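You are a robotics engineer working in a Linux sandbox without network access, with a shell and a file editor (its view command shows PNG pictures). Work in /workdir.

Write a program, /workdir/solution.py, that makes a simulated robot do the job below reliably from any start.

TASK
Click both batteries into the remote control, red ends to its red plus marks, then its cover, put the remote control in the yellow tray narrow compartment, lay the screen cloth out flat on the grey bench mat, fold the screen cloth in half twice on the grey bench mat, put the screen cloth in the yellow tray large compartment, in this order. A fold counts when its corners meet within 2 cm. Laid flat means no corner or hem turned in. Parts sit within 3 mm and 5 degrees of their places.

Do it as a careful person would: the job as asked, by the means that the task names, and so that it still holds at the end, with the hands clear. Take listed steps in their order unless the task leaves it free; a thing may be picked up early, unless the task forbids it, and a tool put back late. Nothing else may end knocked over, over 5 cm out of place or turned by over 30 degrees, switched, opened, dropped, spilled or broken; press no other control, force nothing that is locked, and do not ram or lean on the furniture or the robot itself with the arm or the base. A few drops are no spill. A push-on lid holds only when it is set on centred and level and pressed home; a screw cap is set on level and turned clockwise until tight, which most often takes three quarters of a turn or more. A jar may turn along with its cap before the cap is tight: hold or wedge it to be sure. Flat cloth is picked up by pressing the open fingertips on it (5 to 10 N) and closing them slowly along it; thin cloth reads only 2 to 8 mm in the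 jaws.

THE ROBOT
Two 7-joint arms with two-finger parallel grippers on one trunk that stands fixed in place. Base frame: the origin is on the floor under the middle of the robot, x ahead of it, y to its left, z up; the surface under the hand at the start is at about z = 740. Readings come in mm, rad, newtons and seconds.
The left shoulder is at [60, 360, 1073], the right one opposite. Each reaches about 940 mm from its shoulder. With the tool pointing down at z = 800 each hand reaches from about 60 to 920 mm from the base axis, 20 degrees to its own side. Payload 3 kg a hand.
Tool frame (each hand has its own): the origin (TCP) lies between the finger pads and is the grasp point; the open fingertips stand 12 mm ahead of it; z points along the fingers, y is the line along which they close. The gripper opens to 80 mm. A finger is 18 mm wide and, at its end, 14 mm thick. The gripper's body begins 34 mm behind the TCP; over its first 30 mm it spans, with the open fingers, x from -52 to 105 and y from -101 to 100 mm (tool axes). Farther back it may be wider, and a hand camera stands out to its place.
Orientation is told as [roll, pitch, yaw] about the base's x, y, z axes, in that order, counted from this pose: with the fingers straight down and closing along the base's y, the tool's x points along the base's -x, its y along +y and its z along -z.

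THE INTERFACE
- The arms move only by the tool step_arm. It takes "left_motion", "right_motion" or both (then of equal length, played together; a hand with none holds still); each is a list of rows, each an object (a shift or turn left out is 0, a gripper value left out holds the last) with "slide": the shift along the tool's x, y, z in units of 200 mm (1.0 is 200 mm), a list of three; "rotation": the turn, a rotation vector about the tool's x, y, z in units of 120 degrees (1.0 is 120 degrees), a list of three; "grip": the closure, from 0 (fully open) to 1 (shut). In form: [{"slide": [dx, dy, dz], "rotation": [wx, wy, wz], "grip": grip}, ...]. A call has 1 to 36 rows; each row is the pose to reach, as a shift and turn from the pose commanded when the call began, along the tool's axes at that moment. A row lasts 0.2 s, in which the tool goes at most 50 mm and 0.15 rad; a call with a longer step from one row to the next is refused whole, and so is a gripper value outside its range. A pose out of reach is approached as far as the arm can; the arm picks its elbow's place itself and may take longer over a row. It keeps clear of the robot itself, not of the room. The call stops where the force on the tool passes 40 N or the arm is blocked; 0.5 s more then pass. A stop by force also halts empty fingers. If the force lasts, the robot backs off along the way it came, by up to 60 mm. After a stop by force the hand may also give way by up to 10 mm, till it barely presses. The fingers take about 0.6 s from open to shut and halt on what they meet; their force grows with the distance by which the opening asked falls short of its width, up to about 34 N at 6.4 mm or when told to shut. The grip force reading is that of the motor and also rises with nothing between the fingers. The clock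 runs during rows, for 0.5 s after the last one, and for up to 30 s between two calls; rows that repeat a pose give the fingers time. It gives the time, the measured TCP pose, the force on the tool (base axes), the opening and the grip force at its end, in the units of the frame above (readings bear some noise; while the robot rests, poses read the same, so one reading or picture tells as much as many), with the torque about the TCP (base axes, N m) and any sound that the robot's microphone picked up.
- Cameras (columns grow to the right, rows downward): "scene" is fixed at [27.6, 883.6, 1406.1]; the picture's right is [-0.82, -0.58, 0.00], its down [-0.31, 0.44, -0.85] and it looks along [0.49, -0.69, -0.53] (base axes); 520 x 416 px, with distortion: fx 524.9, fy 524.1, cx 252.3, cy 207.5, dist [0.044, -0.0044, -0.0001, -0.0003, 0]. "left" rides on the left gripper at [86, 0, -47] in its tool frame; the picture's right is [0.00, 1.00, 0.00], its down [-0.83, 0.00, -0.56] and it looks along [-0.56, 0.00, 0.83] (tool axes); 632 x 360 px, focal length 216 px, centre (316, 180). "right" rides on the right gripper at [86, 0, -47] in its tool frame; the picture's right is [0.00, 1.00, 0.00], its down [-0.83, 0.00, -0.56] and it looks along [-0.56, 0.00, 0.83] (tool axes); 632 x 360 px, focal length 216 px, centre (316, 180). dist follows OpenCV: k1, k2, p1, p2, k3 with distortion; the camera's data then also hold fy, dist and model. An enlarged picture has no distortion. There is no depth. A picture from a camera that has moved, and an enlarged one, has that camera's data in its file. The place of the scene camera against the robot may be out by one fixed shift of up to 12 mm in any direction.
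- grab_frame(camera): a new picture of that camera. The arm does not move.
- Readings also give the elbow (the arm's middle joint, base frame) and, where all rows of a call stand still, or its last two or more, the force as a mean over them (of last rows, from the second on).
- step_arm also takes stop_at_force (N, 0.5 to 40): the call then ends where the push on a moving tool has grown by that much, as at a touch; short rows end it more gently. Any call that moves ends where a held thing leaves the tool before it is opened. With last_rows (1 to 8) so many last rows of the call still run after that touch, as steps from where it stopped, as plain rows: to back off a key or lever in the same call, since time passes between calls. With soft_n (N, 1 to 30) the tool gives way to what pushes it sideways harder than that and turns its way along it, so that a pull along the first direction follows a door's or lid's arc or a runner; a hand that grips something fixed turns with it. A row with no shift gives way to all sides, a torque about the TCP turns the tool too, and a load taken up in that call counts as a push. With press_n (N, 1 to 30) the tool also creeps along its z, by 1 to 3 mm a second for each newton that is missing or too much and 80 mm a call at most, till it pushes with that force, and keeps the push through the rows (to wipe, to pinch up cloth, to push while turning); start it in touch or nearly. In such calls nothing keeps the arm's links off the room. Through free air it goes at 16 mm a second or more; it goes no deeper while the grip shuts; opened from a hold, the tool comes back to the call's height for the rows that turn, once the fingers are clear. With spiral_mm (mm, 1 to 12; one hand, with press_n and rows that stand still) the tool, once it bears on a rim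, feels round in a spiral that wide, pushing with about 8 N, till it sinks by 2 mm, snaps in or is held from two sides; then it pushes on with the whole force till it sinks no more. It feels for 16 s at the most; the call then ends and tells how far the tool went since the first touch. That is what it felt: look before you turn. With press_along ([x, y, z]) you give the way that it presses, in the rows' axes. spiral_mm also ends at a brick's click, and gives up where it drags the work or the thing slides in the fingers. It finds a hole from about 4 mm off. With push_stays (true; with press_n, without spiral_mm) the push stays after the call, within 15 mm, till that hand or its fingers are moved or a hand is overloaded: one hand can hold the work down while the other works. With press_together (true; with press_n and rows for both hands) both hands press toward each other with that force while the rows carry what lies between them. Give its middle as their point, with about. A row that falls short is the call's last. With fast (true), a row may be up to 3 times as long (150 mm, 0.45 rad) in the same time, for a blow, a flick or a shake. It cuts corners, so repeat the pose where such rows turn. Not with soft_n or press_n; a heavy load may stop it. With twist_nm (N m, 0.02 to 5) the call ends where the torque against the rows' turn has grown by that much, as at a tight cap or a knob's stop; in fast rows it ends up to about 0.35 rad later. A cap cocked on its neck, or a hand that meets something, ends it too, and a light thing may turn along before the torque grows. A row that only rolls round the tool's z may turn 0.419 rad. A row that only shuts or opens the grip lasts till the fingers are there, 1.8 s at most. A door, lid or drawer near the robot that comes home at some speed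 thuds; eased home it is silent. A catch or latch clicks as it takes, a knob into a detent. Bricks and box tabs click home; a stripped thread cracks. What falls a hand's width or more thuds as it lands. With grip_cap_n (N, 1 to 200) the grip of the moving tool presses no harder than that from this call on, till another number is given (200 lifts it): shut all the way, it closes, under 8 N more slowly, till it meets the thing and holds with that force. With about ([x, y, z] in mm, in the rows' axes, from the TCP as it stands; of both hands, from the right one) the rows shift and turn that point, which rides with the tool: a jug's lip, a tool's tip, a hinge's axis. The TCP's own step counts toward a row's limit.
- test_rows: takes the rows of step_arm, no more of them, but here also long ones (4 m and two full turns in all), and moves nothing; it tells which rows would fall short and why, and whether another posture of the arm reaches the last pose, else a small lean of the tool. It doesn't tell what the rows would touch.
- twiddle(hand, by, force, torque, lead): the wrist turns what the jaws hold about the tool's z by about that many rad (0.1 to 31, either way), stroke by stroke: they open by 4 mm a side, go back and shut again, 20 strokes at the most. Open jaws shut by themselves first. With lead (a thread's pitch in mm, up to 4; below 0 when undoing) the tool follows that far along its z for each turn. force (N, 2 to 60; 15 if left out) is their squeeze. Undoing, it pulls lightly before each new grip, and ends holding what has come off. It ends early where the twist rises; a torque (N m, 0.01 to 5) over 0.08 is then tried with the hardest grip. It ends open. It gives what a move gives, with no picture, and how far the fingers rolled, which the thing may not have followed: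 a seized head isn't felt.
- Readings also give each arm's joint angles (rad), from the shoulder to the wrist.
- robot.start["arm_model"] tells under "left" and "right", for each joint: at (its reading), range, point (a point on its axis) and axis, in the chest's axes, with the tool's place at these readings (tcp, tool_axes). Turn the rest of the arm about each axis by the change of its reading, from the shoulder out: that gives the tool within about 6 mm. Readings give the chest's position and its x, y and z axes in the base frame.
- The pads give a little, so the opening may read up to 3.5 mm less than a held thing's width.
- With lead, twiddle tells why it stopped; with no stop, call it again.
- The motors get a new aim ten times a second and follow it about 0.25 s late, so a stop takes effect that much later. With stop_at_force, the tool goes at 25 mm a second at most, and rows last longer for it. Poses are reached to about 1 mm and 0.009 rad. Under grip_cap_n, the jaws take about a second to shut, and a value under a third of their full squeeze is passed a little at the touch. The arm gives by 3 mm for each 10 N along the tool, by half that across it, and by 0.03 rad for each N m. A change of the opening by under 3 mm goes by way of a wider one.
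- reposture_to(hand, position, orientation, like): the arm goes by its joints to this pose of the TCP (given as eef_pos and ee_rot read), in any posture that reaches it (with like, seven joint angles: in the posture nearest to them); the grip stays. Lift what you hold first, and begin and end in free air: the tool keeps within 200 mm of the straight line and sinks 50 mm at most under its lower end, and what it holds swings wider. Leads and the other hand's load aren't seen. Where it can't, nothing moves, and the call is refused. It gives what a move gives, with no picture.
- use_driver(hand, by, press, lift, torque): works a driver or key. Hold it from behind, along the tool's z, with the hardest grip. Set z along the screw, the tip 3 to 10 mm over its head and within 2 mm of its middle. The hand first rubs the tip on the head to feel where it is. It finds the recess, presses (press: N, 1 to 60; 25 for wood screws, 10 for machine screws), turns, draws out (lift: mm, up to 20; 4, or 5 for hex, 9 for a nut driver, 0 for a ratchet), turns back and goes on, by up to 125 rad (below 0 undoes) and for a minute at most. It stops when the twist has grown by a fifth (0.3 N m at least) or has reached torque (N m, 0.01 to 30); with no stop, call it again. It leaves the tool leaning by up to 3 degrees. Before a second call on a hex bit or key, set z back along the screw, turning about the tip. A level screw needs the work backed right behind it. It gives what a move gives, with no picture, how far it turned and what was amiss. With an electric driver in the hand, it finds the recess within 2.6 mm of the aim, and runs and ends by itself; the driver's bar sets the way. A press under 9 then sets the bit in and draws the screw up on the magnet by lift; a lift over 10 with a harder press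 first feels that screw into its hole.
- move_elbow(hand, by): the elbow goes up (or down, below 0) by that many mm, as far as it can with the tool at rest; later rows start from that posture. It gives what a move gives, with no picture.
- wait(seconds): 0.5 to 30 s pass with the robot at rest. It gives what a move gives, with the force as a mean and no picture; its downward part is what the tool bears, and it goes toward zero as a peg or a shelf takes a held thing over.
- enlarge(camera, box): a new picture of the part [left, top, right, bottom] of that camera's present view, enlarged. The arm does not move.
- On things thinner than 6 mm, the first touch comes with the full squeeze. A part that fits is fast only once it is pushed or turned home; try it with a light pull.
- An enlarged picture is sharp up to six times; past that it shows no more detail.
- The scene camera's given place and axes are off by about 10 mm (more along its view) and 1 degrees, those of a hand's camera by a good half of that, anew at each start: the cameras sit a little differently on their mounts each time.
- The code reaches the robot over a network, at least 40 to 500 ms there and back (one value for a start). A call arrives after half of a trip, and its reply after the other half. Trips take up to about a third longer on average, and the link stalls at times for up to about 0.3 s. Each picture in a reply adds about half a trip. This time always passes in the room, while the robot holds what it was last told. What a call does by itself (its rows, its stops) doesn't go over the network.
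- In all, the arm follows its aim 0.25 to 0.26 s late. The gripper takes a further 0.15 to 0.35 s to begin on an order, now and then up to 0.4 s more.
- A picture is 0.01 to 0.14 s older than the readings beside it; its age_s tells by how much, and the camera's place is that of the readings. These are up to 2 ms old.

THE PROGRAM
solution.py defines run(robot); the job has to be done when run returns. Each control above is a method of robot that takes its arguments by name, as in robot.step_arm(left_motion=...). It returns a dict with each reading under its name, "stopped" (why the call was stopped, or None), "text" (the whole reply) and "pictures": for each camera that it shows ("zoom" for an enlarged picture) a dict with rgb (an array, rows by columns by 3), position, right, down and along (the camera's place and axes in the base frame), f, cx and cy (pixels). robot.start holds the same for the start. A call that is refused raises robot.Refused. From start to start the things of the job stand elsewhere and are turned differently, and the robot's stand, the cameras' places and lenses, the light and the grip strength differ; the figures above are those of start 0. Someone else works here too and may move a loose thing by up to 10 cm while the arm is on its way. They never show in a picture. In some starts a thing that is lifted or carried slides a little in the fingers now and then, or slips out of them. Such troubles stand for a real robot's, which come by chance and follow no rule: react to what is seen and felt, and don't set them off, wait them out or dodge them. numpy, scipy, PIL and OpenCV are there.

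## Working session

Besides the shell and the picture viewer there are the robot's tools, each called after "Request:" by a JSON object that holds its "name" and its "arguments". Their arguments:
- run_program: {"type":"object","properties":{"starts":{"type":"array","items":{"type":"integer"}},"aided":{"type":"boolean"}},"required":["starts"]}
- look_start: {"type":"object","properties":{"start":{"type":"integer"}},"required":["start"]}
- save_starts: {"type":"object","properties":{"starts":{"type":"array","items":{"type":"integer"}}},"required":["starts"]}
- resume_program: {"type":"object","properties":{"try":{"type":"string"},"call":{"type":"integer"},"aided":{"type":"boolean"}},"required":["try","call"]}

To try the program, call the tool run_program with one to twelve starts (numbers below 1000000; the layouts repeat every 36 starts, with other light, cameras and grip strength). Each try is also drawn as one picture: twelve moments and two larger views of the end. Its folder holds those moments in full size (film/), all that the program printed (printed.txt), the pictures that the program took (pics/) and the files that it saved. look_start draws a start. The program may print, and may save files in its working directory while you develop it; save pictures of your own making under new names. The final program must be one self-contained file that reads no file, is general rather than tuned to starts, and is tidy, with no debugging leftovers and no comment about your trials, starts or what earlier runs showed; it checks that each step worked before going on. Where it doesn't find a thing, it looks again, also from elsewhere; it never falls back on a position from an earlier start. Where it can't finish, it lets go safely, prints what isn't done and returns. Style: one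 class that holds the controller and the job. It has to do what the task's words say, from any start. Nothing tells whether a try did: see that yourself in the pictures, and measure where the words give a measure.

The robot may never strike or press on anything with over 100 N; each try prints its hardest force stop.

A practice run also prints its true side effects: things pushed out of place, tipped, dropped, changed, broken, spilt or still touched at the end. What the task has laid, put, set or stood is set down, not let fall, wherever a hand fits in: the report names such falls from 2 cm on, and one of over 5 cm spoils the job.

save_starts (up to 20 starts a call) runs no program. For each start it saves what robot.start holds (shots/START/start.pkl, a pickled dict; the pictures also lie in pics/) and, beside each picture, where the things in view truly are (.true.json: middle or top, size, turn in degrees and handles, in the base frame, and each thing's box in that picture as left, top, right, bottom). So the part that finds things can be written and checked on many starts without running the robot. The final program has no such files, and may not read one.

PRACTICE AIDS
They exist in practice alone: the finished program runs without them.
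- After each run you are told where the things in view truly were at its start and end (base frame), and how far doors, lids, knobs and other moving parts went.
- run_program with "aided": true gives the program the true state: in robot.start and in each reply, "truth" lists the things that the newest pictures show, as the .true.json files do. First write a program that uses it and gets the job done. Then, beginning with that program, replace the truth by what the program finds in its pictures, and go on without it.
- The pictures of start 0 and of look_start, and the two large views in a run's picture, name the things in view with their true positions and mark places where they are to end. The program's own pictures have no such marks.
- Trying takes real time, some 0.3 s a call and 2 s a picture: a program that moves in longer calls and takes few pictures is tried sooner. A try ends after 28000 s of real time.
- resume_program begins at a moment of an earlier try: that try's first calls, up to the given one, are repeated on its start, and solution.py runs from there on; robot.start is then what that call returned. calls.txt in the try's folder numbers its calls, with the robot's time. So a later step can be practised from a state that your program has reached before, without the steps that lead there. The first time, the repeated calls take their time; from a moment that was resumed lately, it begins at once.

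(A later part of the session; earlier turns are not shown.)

View /workdir/v/a.png

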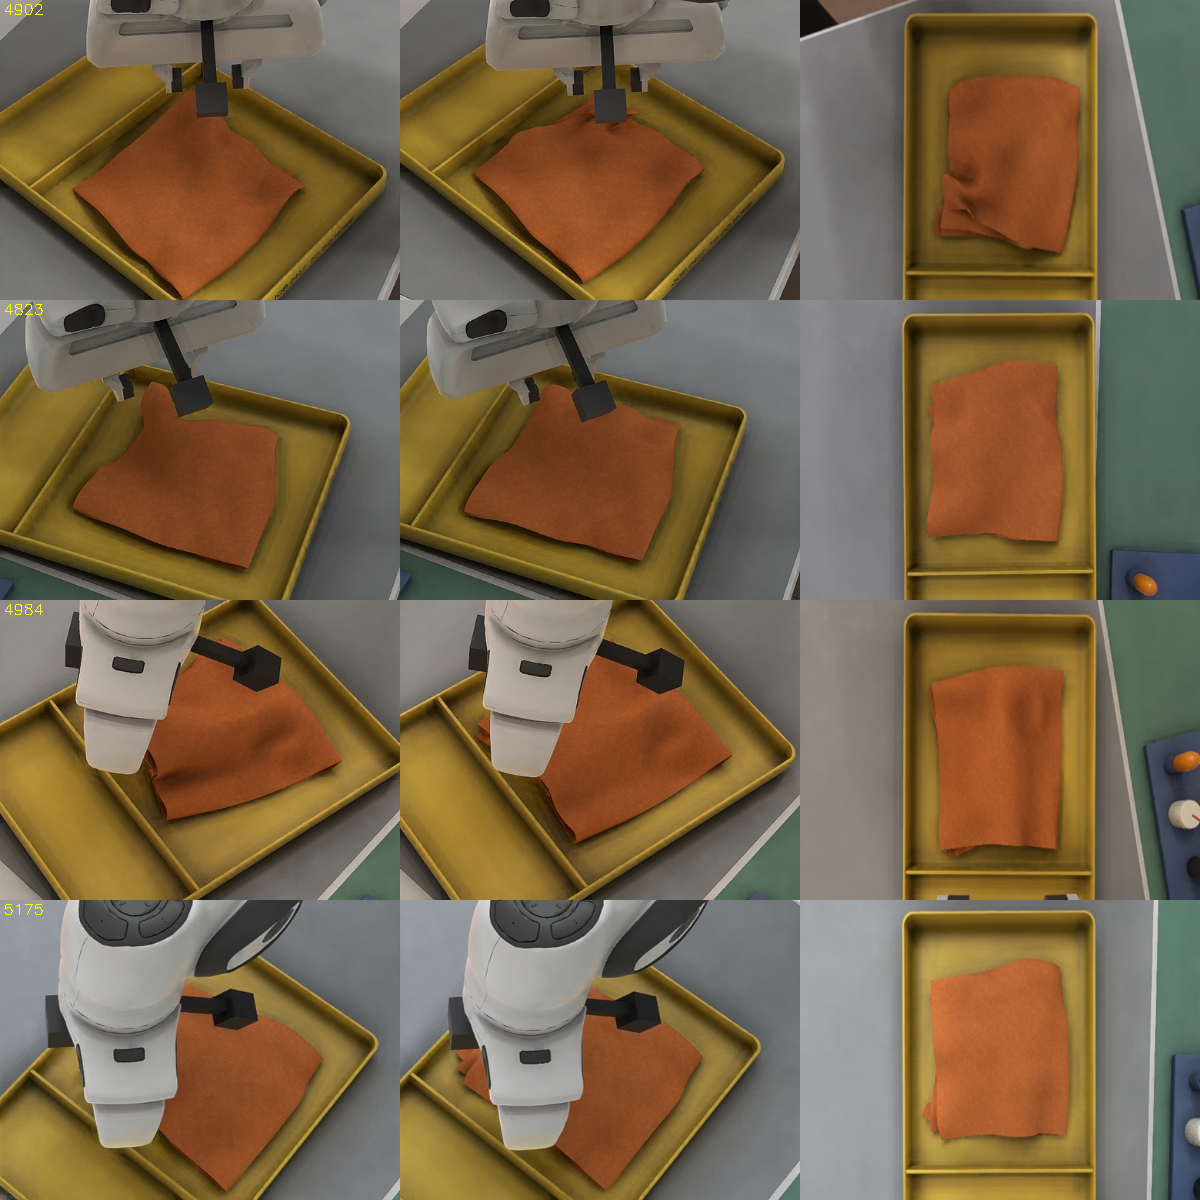

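```bash
cd /workdir && cat dev/ed.py && cat dev/tr.py && cat dev/rec.py | head -50
```

```text
import re
A,B,C,D,E,F=['/workdir/src/'+f for f in ('a_head.py','b_motion.py','c_see.py','d_remote.py','e_cloth.py','f_job.py')]
def sub(f, a, b):
    s=open(f).read()
    if a not in s: print('MISSING', f[13:], a[:80]); return
    open(f,'w').write(s.replace(a,b,1))
def drop(f, pat):
    L=open(f).read().split('\n'); open(f,'w').write('\n'.join(l for l in L if not re.search(pat,l)))
def span(f, a, b, new):
    s=open(f).read()
    if a not in s or (b and b not in s[s.index(a):]): print('MISSING', f[13:], a[:60], b); return
    i=s.index(a); k=s.index(b,i) if b else len(s); open(f,'w').write(s[:i]+new+s[k:])
# tracer: wraps Job methods; everything goes to log.txt
def corners(j): return np.array(j.robot.truth['screen cloth'][0]['own_corners'])
fmt = lambda L: ' '.join('(%d %d)' % tuple(d) for d in np.round(L))
views = {}
def short(x):
    if isinstance(x, SimpleNamespace): return '<%s %.0f>' % (x.centre.round().astype(int).tolist(), np.degrees(x.yaw)) if hasattr(x, 'yaw') else '<v>'
    if isinstance(x, (tuple, list)): return ' '.join(map(short, x))
    return str(np.round(x, 1)) if isinstance(x, (float, np.ndarray)) else str(x)
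def trace(name, before=None, after=None):
    f = getattr(Job, name)
    def g(j, *a, **k):
        n = len(j.robot.log)
        if before: before(j, *a, **k)
        r = f(j, *a, **k)
        if after:
            heard = ''.join(l[2].get('text', '').partition('heard:')[2].partition('\n')[0] for l in j.robot.log[n:])
            s = after(j, r, *a, **k)
            if s is not None: print(' ', name, s, heard)
        return r
    setattr(Job, name, g)
def mark(name): trace(name, before=lambda j, *a: print('#%d %s t%.0f r%.0f' % (len(j.robot.log) - 1, name, j.reading['time_s'], time.time() - T0)))
def gaps(j, tag):
    if not j.robot.truth: views[tag] = (j.cloth, None, j.lens); return print(' ', tag, j.cloth.size.round())
    K = corners(j)[:, :2]; yaw = wrap(j.cloth.yaw, 0, np.pi / 2)
    if tag == 'strip': L = turn(K - K[0], -yaw); print('!', tag, fmt([L[3], L[2] - L[1]]), j.cloth.size.round())
    elif tag != 'flat':
        yaw = wrap(j.cloth.yaw + np.pi / 4, angle_of(K.mean(0) - j.cloth.centre), np.pi / 2)
        print('!', tag, fmt(turn(K[[0, 3, 2, 1]] - K.mean(0), -yaw)), 'max', round(max(np.linalg.norm(a - b) for a in K for b in K)), j.cloth.size.round())
    views[tag + str(sum(t.startswith(tag) for t in views) or '')] = (j.cloth, K, j.lens); pickle.dump(views, open('views.pkl', 'wb'))
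T0 = time.time()
for n in ('fit_batteries', 'fit_cover', 'stow_remote', 'make_room', 'lay_flat', 'first_fold', 'second_fold', 'carry_cloth', 'restore_board', 'withdraw'): mark(n)
trace('fit_lens', after=lambda j, r, v: None if r is not None else 'FAILED')
trace('grasp', after=lambda j, r, h, t, w: '%s %s %s%s' % (h[0], t[:2].round(), j.opening(h), '' if r else ' FAILED'))
trace('carry', after=lambda j, r, h, *a: None if r else 'FAILED %s %s' % (j.opening(h), extra(j.reading)[-1:]))
trace('sits_well', after=lambda j, r, *a: None if r else 'NO')
trace('lower', after=lambda j, r, *a, **k: short(r))
trace('press', after=lambda j, r, *a: short(r))
trace('jaws', after=lambda j, r, hs, o, **k: None if 'spiral_mm' not in k else 'spiral z%.1f' % j.measured(hs[0])[2])
trace('push_board', after=lambda j, r, w, d: '%.0f %.0f' % (np.degrees(w), d))
trace('see_board', after=lambda j, r: short(r) + ' %.2f room %.0f' % (r.score, j.cloth_site(r)[0]))
trace('is_flat', after=lambda j, r, c, y: '%s %.3f %s' % (r, c.area / CLOTH_SIDE ** 2, j.robot.truth['screen cloth'][0]['lies_open'] if j.robot.truth else ''))
trace('shut', after=lambda j, r, hs, **k: ' '.join('%s/%.0f' % (j.opening(h), j.reading[h + '_grip_force']) for h in hs))
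trace('first_fold', before=lambda j, *a: gaps(j, 'flat'))
trace('second_fold', before=lambda j, *a: gaps(j, 'strip'))
trace('carry_cloth', before=lambda j, *a: gaps(j, 'quarter'))
trace('stow_cloth', after=lambda j, r: gaps(j, 'tray') or '%s %d' % (turn(j.cloth.centre - j.in_tray(LARGE).centre, -j.tray.yaw).round(), np.degrees(wrap(j.cloth.yaw - j.tray.yaw, 0, np.pi / 2))))
def run(robot): Job(Rec(robot)).work()

import pickle, time
class Rec:
    def __init__(s, robot): s._r = robot; s.start = robot.start; s.Refused = robot.Refused; s.log = [('start', {}, robot.start)]; s.truth = {}; s.note(robot.start)
    def note(s, r):
        for n in {t['name'] for t in r.get('truth', [])}: s.truth[n] = [t for t in r['truth'] if t['name'] == n]
    def __getattr__(s, n):
        f = getattr(s._r, n)
        def g(**kw):
            t = time.time()
            try: r = f(**kw)
            except s.Refused as e: print('  REFUSED', n, str(e)[:150]); raise
            if n == 'reposture_to' and np.abs(np.array(r[kw['hand'] + '_joint angles']) - kw['like']).max() > 0.3: print('  REPOSED', r[kw['hand'] + '_joint angles'], extra(r))
            r['real'] = time.time() - t; s.log.append((n, kw, r)); s.note(r)
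            if 'limit at 40' in r.get('text', ''): print('  HARD', len(s.log) - 1, {k: (len(v) if isinstance(v, list) else v) for k, v in kw.items()}, extra(r)[-1][:30], [r[h + '_wrist_force'] for h in HANDS if h + '_motion' in kw], r['text'].partition('limit at 40')[2][:V.get('txt', 0)])
            for w in ('out of reach', 'other arm', 'blocked'):
                if w in r.get('text', ''): print('  NOTE', len(s.log) - 1, [l.replace('out of reach, approached as far as the arm can', '')[:90] for l in r['text'].split('\n') if w in l][0]); break
            return r
        return g
    def dump(s): pickle.dump(s.log, open('log.pkl', 'wb'))
def extra(r):
    return [l[:160] for l in r['text'].split('\n') if not any(l.startswith(k) for k in ('left_', 'right_', 'chest', 'time_s', 'right joints', 'left joints'))]
```

```bash
cd /workdir && cat src/c_see.py src/d_remote.py src/f_job.py
```

```text
    def sample(self, view, image, xy, z):
        """The image's values at these places on the level plane at height z; nan outside the view."""
        xy = np.asarray(xy, float)
        pixels = self.project(view, np.concatenate([xy, np.full(xy.shape[:-1] + (1,), z)], -1))
        return map_coordinates(np.float32(image), np.moveaxis(pixels[..., ::-1], -1, 0), order=1, cval=np.nan)

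    def patches(self, view, mask, z, least):
        """The mask's whole patches of at least that area, as boxes on the level plane at height z, largest first."""
        contours, family = cv2.findContours(np.uint8(mask), cv2.RETR_CCOMP, cv2.CHAIN_APPROX_NONE)
        outlines = [np.float32(self.locate(view, contour[:, 0], z)) for index, contour in enumerate(contours)
                    if family[0, index, 3] < 0 and len(contour) > 12
                    and ((contour > 0) & (contour < np.array(mask.shape[::-1]) - 1)).all()]
        boxes = [box_round(outline) for outline in outlines if cv2.contourArea(outline) > least]
        return sorted(boxes, key=lambda patch: -patch.area)

    def snap(self, layers, guess, size, z, rounds):
        """Shifts and turns a rectangle to where the (view, image) layers rise most on the way out across its sides.

        Each round gives a step in mm, how many steps it shifts, and how many it turns.
        """
        points, normals = rim_of(size, size.sum() / 60)
        centre, yaw = guess.centre, guess.yaw
        for step, shifts, turns in rounds:
            centres = centre + grid(shifts * step, shifts * step, step).reshape(-1, 1, 2)
            yaws = yaw + np.arange(-turns, turns + 1) * step / np.linalg.norm(size / 2)
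            rims = [points + way * (0.7 * step + 0.3) * normals for way in (1, -1)]
            rises = np.array([[np.subtract(*(self.sample(view, image, centres + turn(rim, angle), z) for rim in rims))
                               for angle in yaws] for view, image in layers])
            scores = np.clip(np.nan_to_num(rises), -0.1, 0.25).max(0).mean(-1)
            best = np.unravel_index(scores.argmax(), scores.shape)
            centre, yaw = centres[best[1], 0], yaws[best[0]]
        return SimpleNamespace(centre=centre, yaw=yaw, size=size, z=z, score=scores.max())

    def at_height(self, view, thing, z, new_z):
        """Moves a thing that was taken to lie at height z to the height where it really lies."""
        place = self.camera(view)[0]
        thing.centre = place[:2] + (thing.centre - place[:2]) * (place[2] - new_z) / (place[2] - z)
        thing.z = new_z
        return thing

    def height_by_size(self, view, z, ratio):
        """The height of a thing that looks `ratio` times its size when taken to lie at height z."""
        camera_z = self.camera(view)[0][2]
        return camera_z - (camera_z - z) / ratio

    @staticmethod
    def floor_at(height, floors):
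        """The floor that is at about this height, else the height itself."""
        nearest = min(floors, key=lambda floor: abs(floor - height))
        return nearest if height < nearest + 4.5 else min(height, TABLE + 45)

    def spot(self, view, colour, z):
        """Roughly where the largest patch of that colour lies, though it may be partly hidden."""
        count, _, stats, middles = cv2.connectedComponentsWithStats(np.uint8(coloured(view, colour)))
        if count < 2 or stats[1:, cv2.CC_STAT_AREA].max() < 2500:
            return None
        return box(self.locate(view, middles[1 + stats[1:, cv2.CC_STAT_AREA].argmax()], z), 0.0, z)

    def find_remote(self, view):
        """The remote control, by its label and its two red plus marks. Its yaw points from the bay to the label."""
        top = BOARD_TOP + REMOTE_SIZE[2]
        model = LABEL_PLACE - PLUS_PLACES.mean(0)
        for level in (1.05, 0.85, 1.3):
            for label in self.patches(view, view.tones.brightness > level, top, 600):
                if np.abs(label.size - LABEL_SIZE).max() > 6:
                    continue
                for yaw in (label.yaw, label.yaw + np.pi):
                    areas = [label.centre + turn(grid(9, 8, 0.4) + plus - LABEL_PLACE, yaw) for plus in PLUS_PLACES]
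                    reds = [np.nan_to_num(self.sample(view, view.tones.redness, area, top)) for area in areas]
                    if not 0.015 < min(red.mean() for red in reds) <= max(red.mean() for red in reds) < 0.35:
                        continue
                    marks = np.mean([np.average(area, (0, 1), np.dstack([red, red])) for area, red in zip(areas, reds)], 0)
                    height = self.height_by_size(view, top, np.linalg.norm(label.centre - marks) / np.linalg.norm(model))
                    remote = SimpleNamespace(centre=marks, yaw=angle_of(label.centre - marks) - angle_of(model), view=view)
                    remote.floor = self.floor_at(height - REMOTE_SIZE[2], (TABLE, TRAY_FLOOR, BOARD_TOP))
                    self.at_height(view, remote, top, remote.floor + REMOTE_SIZE[2])
                    remote.centre = remote.centre - turn(PLUS_PLACES.mean(0), remote.yaw)
                    return remote
        return None

    def find_batteries(self, view, z=BOARD_TOP + BATTERY_RADIUS):
        """The batteries in view, taken to lie at height z. Their yaws point to their red ends."""
        blue, red = (cv2.morphologyEx(np.uint8(coloured(view, colour)), cv2.MORPH_CLOSE, np.ones((3, 3)))
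                     for colour in ("blue", "red"))
        ends, found = self.patches(view, red, z, 90), []
        for body in self.patches(view, blue, z, 280):
            misfits = [np.linalg.norm(np.abs(turn(end.centre - body.centre, -body.yaw)) - [BATTERY_SIZE[0] / 2, 0]) for end in ends]
            if min(misfits, default=np.inf) < 6:
                end = ends[np.argmin(misfits)]
                battery = box_round(np.r_[body.outline, end.outline])
                battery.yaw, battery.z = wrap(battery.yaw, angle_of(end.centre - body.centre), np.pi), z
                battery.centre = battery.centre + 0.7 * heading(battery.yaw)
                if np.abs(battery.size - BATTERY_SIZE).max() < 10:
                    found.append(battery)
        return found

    def find_loose_battery(self, view):
        """Of the batteries that lie in no slot, the one nearest to where the last was."""
        seated = self.remote.floor + SEATED
        loose = [battery for battery in self.find_batteries(view, seated) if self.slot_of(battery) is None]
        for battery in loose:
            height = self.height_by_size(view, seated, battery.size[0] / BATTERY_SIZE[0]) - BATTERY_RADIUS
            self.at_height(view, battery, seated, self.floor_at(height, (TABLE, BOARD_TOP)) + BATTERY_RADIUS)
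        return min(loose, key=lambda battery: np.linalg.norm(battery.centre - self.battery.centre), default=None)

    def find_cover(self, view):
        for level in (0.65, 0.75, 0.55, 0.9, 0.45):
            for cover in self.patches(view, view.tones.brightness < level, BOARD_TOP + COVER_SIZE[2], 2200):
                if np.abs(cover.size - COVER_SIZE[:2] - 2).max() < 9 and cover.area > 0.88 * cover.size.prod():
                    z = (BOARD_TOP if self.board and gap_to(self.board, cover.centre) < 0 else TABLE) + COVER_SIZE[2]
                    self.at_height(view, cover, BOARD_TOP + COVER_SIZE[2], z)
                    return self.snap([(view, view.tones.brightness)], cover, COVER_SIZE[:2], z, [(1.2, 4, 2), (0.2, 5, 4)])
        return None

    def find_board(self, view, guess):
        board = self.snap([(view, -view.tones.brightness)], guess, BOARD_SIZE, BOARD_TOP, [(6, 20, 10), (2, 3, 3), (0.7, 3, 3)])
        return board if board.score > 0.05 else None

    def find_mat(self, views):
        """The grey mat lies square to the robot, between paler or coloured surfaces."""
        layers = [(view, view.tones.brightness + view.tones.saturation) for view in views]
        mat = self.snap(layers, box([500, 100], 0, TABLE), MAT_SIZE, TABLE, [(5, 36, 0), (2.5, 3, 0)])
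        return mat if mat.score > 0.07 else None

    def find_cloth(self, view):
        """The largest orange patch on the mat."""
        for patch in self.patches(view, coloured(view, "orange"), TABLE + 2, 9000):
            if gap_to(self.mat, patch.centre) < 0:
                patch.z, patch.view = TABLE + 2, view
                return patch
        return None

    def find_tray(self, view):
        """The tray, if all of it is in view. Its yaw points to the narrow compartment."""
        for patch in self.patches(view, coloured(view, "yellow"), TRAY_RIM, 0.7 * TRAY_SIZE.prod()):
            if np.abs(patch.size - TRAY_SIZE).max() < 12:
                across = grid(12, 80, 1.0) + [DIVIDER, 0]
                yaws = (patch.yaw, patch.yaw + np.pi)
                profiles = [np.nanmedian(self.sample(view, view.tones.brightness, patch.centre + turn(across, yaw),
                                                     TRAY_RIM - 5), 0) for yaw in yaws]
                patch.yaw, patch.z = yaws[np.argmax(np.ptp(profiles, axis=1))], TRAY_RIM
                return patch
        return None

    def view_of(self, hand, target, distance, reach, yaw=None):
        """A view from straight above, with the target a little beyond the middle and so clear of the fingers."""
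        facing = self.arm_heading(hand, target)
        yaw = facing if yaw is None else wrap(yaw, facing, np.pi)
        beside = np.r_[heading(yaw) * max(0, reach - 0.33 * distance), 0]
        self.travel({hand: self.viewpoint(target + beside, distance, yaw)})
        return self.picture(hand, target, reach)

    def seek(self, name, finder, distance=165, reach=55):
        """Looks at a thing from close by. Where it is not at its last place, searches for it from higher up."""
        guess = getattr(self, name)
        places = [guess.centre + offset for offset in ([0, 0], [0, 170], [0, -170], [-90, 60], [90, -60], [0, 380])]
        for _ in range(12):
            target = np.r_[guess.centre, guess.z]
            found = finder(self.view_of(self.hand_for(target), target, distance, reach, guess.yaw + np.pi / 2))
            if found and np.linalg.norm(found.centre - guess.centre) < 0.08 * distance:
                setattr(self, name, found)
                return found
            while not found and places:
                target = np.r_[np.clip(places.pop(0), [340, -450], [660, 550]), guess.z]
                found = finder(self.view_of(self.hand_for(target), target, max(distance, 320), reach + 130))
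            if not found:
                break
            guess = found
        raise Unfinished(f"the {name} is not to be found")

    # ---- getting ready ----

    def calibrate(self, hand, target):
        """Finds how the hand's camera sits on its mount, from five views of a thing that shows detail."""
        facing = self.arm_heading(hand, target)
        for swing in (0.9, 0.6):
            views = []
            for yaw, pitch, distance, shift in ((0, NADIR, 260, (0, 0)), (swing, NADIR, 200, (0, 60)), (0, 0.15, 190, (0, 0)),
                                                (-swing, NADIR, 200, (0, -60)), (0, NADIR, 190, (60, 0))):
                middle = target + np.r_[turn(shift, facing + yaw), 0]
                self.travel({hand: self.viewpoint(middle, distance, facing + yaw, pitch)})
                views.append(self.picture(hand, target, 95))
            lens = self.fit_lens(views)
            if lens is not None:
                self.lens[hand] = lens
                return

    def survey(self):
        """Finds all the things of the job roughly, and calibrates both cameras on them."""
        for x, shift in ((520, 0), (600, 30), (540, -110), (430, 110)):
            targets = {"left": np.array([x, 280 + shift, TABLE]), "right": np.array([x, -200 + shift, TABLE])}
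            self.travel({hand: self.viewpoint(target, 370, 0) for hand, target in targets.items()})
            left, right = self.picture("left"), self.picture("right")
            near = self.picture("right", targets["right"], 210)
            self.mat = self.find_mat([left, right])
            self.tray = self.find_tray(left) or self.spot(left, "yellow", TRAY_RIM)
            self.cloth = self.mat and (self.find_cloth(left) or self.find_cloth(right))
            self.battery = next(iter(self.find_batteries(near)), None)
            self.board = self.battery and self.find_board(near, self.battery)
            if self.mat and self.tray and self.cloth and self.board:
                break
        else:
            raise Unfinished("the things of the job are not all to be found")
        self.calibrate("left", np.r_[self.cloth.centre, TABLE + 15])
        self.see_tray()
        self.calibrate("right", np.r_[self.board.centre, TABLE + 15])
        self.mat = self.find_mat([left, right]) or self.mat
        self.board = self.find_board(near, self.board) or self.board
        self.remote = self.find_remote(near) or self.board
        self.cover = self.find_cover(near) or self.board

    def free_place(self, size, near, yaws, hands):
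        """A place on the mat, close to `near` and within the hands' reach, with room for a thing of that size."""
        places = (self.mat.centre + grid(220, 440, 10)).reshape(-1, 2)
        reach = np.array([min(self.reach_margin(hand, place) for hand in hands) for place in places])
        scores = []
        for yaw in yaws:
            points = places[:, None] + turn(rim_of(size, 20)[0], yaw)
            room = np.min([gap_to(thing, points) for thing in (self.board, self.tray, self.cloth)]
                          + [30 - gap_to(self.mat, points)], 0).min(1)
            scores.append(np.minimum(np.minimum(room, reach), 20) - 0.02 * np.linalg.norm(places - near, axis=1))
        best = np.unravel_index(np.argmax(scores), np.shape(scores))
        return box(places[best[1]], yaws[best[0]], TABLE)

    # ---- handling rigid things ----

    def ways_to_carry(self, thing, goal):
        """Each hand's ways to take the thing to the goal, as (margin in mm, hand, half turn of the grip), best first."""
        ways = [(min(self.reach_margin(hand, [thing.centre, goal.centre]), 30 + 5 * (hand == "right"),
                     *(200 * self.wrist_margin(hand, end.centre, end.yaw + flip) - 20 for end in (thing, goal))), hand, flip)
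                for hand in HANDS for flip in (0, np.pi)]
        return sorted(ways, reverse=True)

    def tool_at(self, hand, thing, z, flip=0.0):
        return pose(thing.centre, z, self.wrist_yaw(hand, thing.centre, thing.yaw + flip))

    def grasp(self, hand, tool, width):
        """Closes the jaws at the pose. Tells whether they hold something of that width; if not, they let go."""
        if not self.travel({hand: raised(tool, 30)}, opening=width + 14, height=805):
            return False
        self.move({hand: tool}, step=10, stop_at_force=8)
        if np.abs(self.aim[hand] - tool)[:3].max() < 4:
            self.jaws([hand], [0, 0])
            if self.holds(hand, width):
                return True
        self.let_go(hand, width + 14)
        return False

    def holds(self, hand, width):
        return -4 < self.opening(hand) - width < 2.5

    def carry(self, hand, tool, height, width):
        """Takes what the hand holds slowly to over the pose, at that height. Tells whether it is still held."""
        over = np.r_[tool[:2], height, tool[3:]]
        reached = self.move({hand: [np.r_[self.aim[hand][:2], height, self.aim[hand][3:]], over]}, step=16)
        return reached and self.holds(hand, width)

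    def lower(self, hand, tool, start, beyond, force=5):
        """Lowers what the hand holds until it touches, and gives how far over the pose that was."""
        self.move({hand: raised(tool, start)}, step=10, stop_at_force=12)
        self.move({hand: raised(tool, -beyond)}, step=2.5, stop_at_force=force)
        return self.measured(hand)[2] - tool[2]

    def let_go(self, hand, opening):
        self.jaws([hand], [opening] * 2)
        self.move({hand: raised(self.aim[hand], 30)}, step=15)

    def set_down(self, hand, tool, height, width):
        if self.carry(hand, tool, height, width) or self.holds(hand, width):
            self.lower(hand, np.r_[self.aim[hand][:2], tool[2], self.aim[hand][3:]], 12, 14)
        self.let_go(hand, width + 6)

    def true_up(self, view, tool):
        """The pose, corrected for how far the hand stands off its aim as its camera's data tell."""
        return tool - np.r_[(view.tool - self.aim[view.hand])[:2], 0, 0, 0, 0]

    def press(self, xy, top, yaw, force):
        """Presses a part down with the shut fingertips, and gives how far over `top` it then stands."""
        hand = self.hand_to_touch(xy)
        tool = pose(xy, top + TIP, self.wrist_yaw(hand, xy, yaw, np.pi))
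        if not self.travel({hand: raised(tool, 18)}, opening=0, height=805):
            return np.inf
        self.move({hand: raised(tool, -0.35 * force)}, step=2.5, stop_at_force=force)
        over = self.measured(hand)[2] - tool[2]
        self.move({hand: raised(self.aim[hand], 25)})
        return over

    # ---- the remote control ----

    def see_remote(self):
        return self.seek("remote", self.find_remote, reach=72)

    def on_remote(self, local):
        return box(self.remote.centre + turn(local, self.remote.yaw), self.remote.yaw, self.remote.floor)

    def slot_of(self, battery):
        """The slot in which the battery lies with its red end to the plus mark, if any."""
        for index, slot in enumerate(SLOTS):
            offset = turn(battery.centre - self.on_remote(slot).centre, -self.remote.yaw)
            if (np.abs(offset) < [4.5, 2.5]).all() and abs(wrap(battery.yaw - self.remote.yaw)) < 0.12:
                return index
        return None

    def sits_well(self, view, depth, flip):
        """Whether the red end of the held battery still begins where it should between the fingers."""
        spots = [[-np.cos(flip) * (RED_FROM + shift), aside, depth - BATTERY_RADIUS]
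                 for shift in (6, -6) for aside in (-3, 0, 3)]
        reds = [self.sample(view, coloured(view, "red"), [spot[:2]], spot[2])[0]
                for spot in view.tool[:3] + spots @ axes_of(view.tool).T]
        return max(reds[:3]) > 0.5 > max(reds[3:])

    def insert_battery(self, slot, tilt):
        """Lays a loose battery in the slot, with the hand tilted away from the other slot by that angle."""
        battery = self.seek("battery", self.find_loose_battery)
        goal = self.on_remote(slot)
        width, depth = 2 * BATTERY_RADIUS, 8.5 if tilt else 7.5
        height = max(goal.z + REMOTE_SIZE[2], battery.z) + depth + 13
        margin, hand, flip = self.ways_to_carry(battery, goal)[0]
        direct = margin > -15
        if not direct:
            hands = [max(HANDS, key=lambda hand: self.reach_margin(hand, end.centre)) for end in (battery, goal)]
            goal = self.free_place(np.array([60.0, 60.0]), battery.centre, [goal.yaw + np.pi / 2], hands)
            margin, hand, flip = self.ways_to_carry(battery, goal)[0]
        grip = self.tool_at(hand, battery, battery.z + depth, flip)
        if not self.grasp(hand, grip, width):
            return
        if not direct:
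            self.battery = goal
            return self.set_down(hand, self.tool_at(hand, goal, goal.z + BATTERY_RADIUS + depth, flip), height, width)
        tool = self.tool_at(hand, goal, goal.z + SEATED + 4.5, flip)
        tool[3] = -tilt * np.sign(slot[1]) * np.cos(flip)
        tool[:3] -= axes_of(tool)[:, 2] * depth
        if self.carry(hand, tool, height, width):
            view = self.picture(hand)
            if self.sits_well(view, depth, flip) and -2.5 < self.lower(hand, self.true_up(view, tool), 12, 5) < 9:
                return self.let_go(hand, width + 6)
        self.set_down(hand, grip, height, width)

    def uncover_bay(self):
        """Where a wrinkle of the cloth lies over the bay, lifts it back."""
        for _ in range(4):
            remote = self.see_remote()
            around = (self.on_remote(BAY).centre + turn(grid(25, 26, 2), remote.yaw)).reshape(-1, 2)
            covered = self.sample(remote.view, coloured(remote.view, "orange"), around, remote.z) > 0.5
            if covered.mean() < 0.05:
                return
            way = wrap(remote.yaw, angle_of(self.cloth.centre - around.mean(0)), np.pi / 2)
            place = around[covered].mean(0) + 32 * heading(way)
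            hand = self.hand_to_touch(place)
            tool = pose(place, remote.z - 8, self.wrist_yaw(hand, place, way, np.pi))
            self.travel({hand: raised(tool, 45)}, opening=60)
            self.move({hand: tool}, step=10, stop_at_force=6)
            self.jaws([hand], [0, 0])
            self.move({hand: [tool + np.r_[shift * heading(way), lift, 0, 0, 0] for shift, lift in ((0, 25), (45, 25), (45, 8))]},
                      step=10)
            self.let_go(hand, 60)

    def fit_batteries(self):
        self.uncover_bay()
        pressed = set()
        for _ in range(16):
            remote = self.see_remote()
            filled = {self.slot_of(battery) for battery in self.find_batteries(remote.view, remote.floor + SEATED)} - {None}
            pressed &= filled
            if len(pressed) == len(SLOTS):
                return
            if filled - pressed:
                index = min(filled - pressed)
                top = remote.floor + SEATED + BATTERY_RADIUS
                if self.press(self.on_remote(SLOTS[index]).centre, top, remote.yaw, 20) < 1.2:
                    pressed.add(index)
            else:
                outward = [np.linalg.norm(self.on_remote(slot * [1, 11]).centre - self.cloth.centre) for slot in SLOTS]
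                index = min({0, 1} - filled, key=outward.__getitem__)
                self.insert_battery(SLOTS[index], 0.35 * len(filled))
        raise Unfinished("the batteries do not click in")

    def feel_on(self, hand, tool):
        """Shifts the held cover bit by bit toward the wall that it stands on, till it sinks. Gives how far over it ends."""
        for step in np.linspace(0.8, 0.4, 12):
            self.jaws([hand], [0] * 4, press_n=7)
            over = self.measured(hand)[2] - tool[2]
            if over < 6 or not self.holds(hand, COVER_SIZE[1]):
                break
            moment = self.reading[hand + "_moment"]
            way = angle_of([-moment[1], moment[0]]) if over < 14 else self.remote.yaw + np.pi
            lifted = raised(self.aim[hand], 4)
            self.move({hand: [lifted] + [lifted + np.r_[step * heading(way), 0, 0, 0, 0]] * 2})
        return over

    def fit_cover(self):
        width = COVER_SIZE[1]
        for _ in range(7):
            cover = self.seek("cover", self.find_cover)
            remote = self.see_remote()
            goal = self.on_remote(BAY)
            cover.yaw = wrap(cover.yaw, goal.yaw, np.pi)
            _, hand, flip = self.ways_to_carry(cover, goal)[0]
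            grip = self.tool_at(hand, cover, cover.z - 1, flip)
            if not self.grasp(hand, grip, width):
                continue
            tool = self.tool_at(hand, goal, remote.z - 1, flip)
            if self.carry(hand, tool, tool[2] + 25, width):
                over = self.lower(hand, self.true_up(self.picture(hand), tool), 23, 6, force=6)
                if over > 7:
                    over = self.feel_on(hand, tool)
                if -3 < over < 7:
                    self.let_go(hand, width + 12)
                    self.see_remote()
                    if abs(self.press(self.on_remote(BAY).centre, remote.z, remote.yaw, 25)) < 1.8:
                        return
                    continue
            self.set_down(hand, grip, tool[2] + 25, width)
        raise Unfinished("the cover does not click on")

    def see_tray(self):
        return self.seek("tray", self.find_tray, distance=400, reach=170)

    def in_tray(self, along):
        return box(self.tray.centre + along * heading(self.tray.yaw), self.tray.yaw + np.pi / 2, TRAY_FLOOR)

    def move_remote(self, goal):
        """Sets the remote control down at the goal, either way round, or as far on the way as one hand can."""
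        remote, width = self.remote, REMOTE_SIZE[1]
        goals = [box(goal.centre, goal.yaw + end, goal.z) for end in (0, np.pi)]
        (margin, hand, flip), goal = max(((self.ways_to_carry(remote, goal)[0], goal) for goal in goals), key=lambda way: way[0][0])
        if margin < -15:
            goal = self.free_place(REMOTE_SIZE[:2] + [0, 50], goal.centre, [0, np.pi / 4, np.pi / 2, -np.pi / 4], HANDS)
            goals = [box(goal.centre, goal.yaw + end, goal.z) for end in (0, np.pi)]
            (margin, hand, flip), goal = max(((self.ways_to_carry(remote, goal)[0], goal) for goal in goals), key=lambda way: way[0][0])
        rise = REMOTE_SIZE[2] - 3
        if self.grasp(hand, self.tool_at(hand, remote, remote.floor + rise, flip), width):
            self.set_down(hand, self.tool_at(hand, goal, goal.z + rise, flip), TABLE + 48 + rise, width)
            self.remote = box(self.aim[hand], goal.yaw, goal.z + REMOTE_SIZE[2])

    def stow_remote(self):
        for _ in range(8):
            self.see_tray()
            remote, goal = self.see_remote(), self.in_tray(NARROW)
            offset = turn(remote.centre - goal.centre, -goal.yaw)
            if (np.abs(offset) < 20).all() and abs(wrap(remote.yaw - goal.yaw, 0, np.pi)) < 0.2 and remote.floor < TRAY_FLOOR + 6:
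                return
            self.move_remote(goal)
        raise Unfinished("the remote control does not go into the tray")

    # ---- the board ----

    def see_board(self):
        return self.seek("board", lambda view: self.find_board(view, self.board), distance=330, reach=140)

    @staticmethod
    def pusher(board, way, distance):
        """Where the fingers begin and end a push of the board at that angle."""
        back = np.abs(heading(way - board.yaw)) @ board.size / 2 + 9
        return board.centre + np.outer([-back - 12, distance - back], heading(way))

    def push_board(self, way, distance):
        """Slides the board along, with the open fingers behind one of its edges."""
        places = self.pusher(self.board, way, distance)
        hand = self.hand_to_touch(places)
        start, end = (pose(place, TABLE + TIP + 3, self.wrist_yaw(hand, places[0], way, np.pi)) for place in places)
        self.travel({hand: raised(start, 40)}, opening=70)
        self.move({hand: start}, step=10, stop_at_force=8)
        self.move({hand: end}, step=8, stop_at_force=20)
        self.board = box(self.board.centre + distance * heading(way), self.board.yaw, BOARD_TOP, BOARD_SIZE)
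        self.move({hand: self.aim[hand] + np.r_[-8 * heading(way), 20, 0, 0, 0]}, step=10)

    def make_room(self):
        """Slides the empty board aside if the flat cloth needs its place. Gives the cloth's site."""
        def merit(push):
            way, distance = push
            moved = box(board.centre + distance * heading(way), board.yaw, BOARD_TOP, BOARD_SIZE)
            there, back = self.pusher(board, way, distance), self.pusher(moved, way + np.pi, distance)
            margins = [self.reach_margin(self.hand_to_touch(places), places) for places in (there, back)]
            margins += [35 - gap_to(self.mat, back[0]), -50 - gap_to(self.mat, moved.centre)]
            return min(self.cloth_site(moved)[0], CLOTH_ROOM) + 0.3 * min(*margins, 0) - 0.04 * distance

        for attempt in range(3):
            board = self.see_board()
            room, site = self.cloth_site(board)
            if room > CLOTH_ROOM - 4 - 3 * attempt or attempt == 2:
                return site
            self.board_home = self.board_home or board
            away = angle_of(board.centre - site.centre)
            ways = [wrap(board.yaw + quarter, away, np.pi) for quarter in (0, np.pi / 2)]
            self.push_board(*max(product(ways, range(15, 180, 10)), key=merit))

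    def restore_board(self):
        home = self.board_home
        for attempt in range(5 if home else 0):
            offset = home.centre - self.see_board().centre
            if np.linalg.norm(offset) < 12 + 5 * attempt:
                return
            way = wrap(home.yaw, angle_of(offset), np.pi / 2)
            self.push_board(way, offset @ heading(way))
        if home:
            raise Unfinished("the board does not slide back")

    # ---- the job ----

    def withdraw(self):
        """Sets down whatever a hand still holds, and takes both hands clear."""
        for hand in HANDS:
            if self.reading[hand + "_grip_force"] > 10 and self.opening(hand) > 1.2:
                self.move({hand: np.r_[self.aim[hand][:2], CLOTH_TOUCH + 6, self.aim[hand][3:]]}, step=5, stop_at_force=5)
                self.let_go(hand, min(self.opening(hand) + 14, 80))
        self.park(HANDS)

    def work(self):
        steps = [(self.survey, "finding the things"),
                 (self.fit_batteries, "clicking in the batteries"),
                 (self.fit_cover, "clicking on the cover"),
                 (self.stow_remote, "putting the remote control in the tray"),
                 (self.fold_cloth, "laying out and folding the cloth"),
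                 (self.stow_cloth, "putting the cloth in the tray"),
                 (self.restore_board, "leaving the board at its place")]
        try:
            while steps:
                steps[0][0]()
                steps.pop(0)
            print("The job is done.")
        except (Unfinished, self.robot.Refused) as trouble:
            print(f"Stopped: {trouble}. Not done: {'; '.join(name for _, name in steps)}.")
        self.withdraw()


def run(robot):
    Job(robot).work()
```

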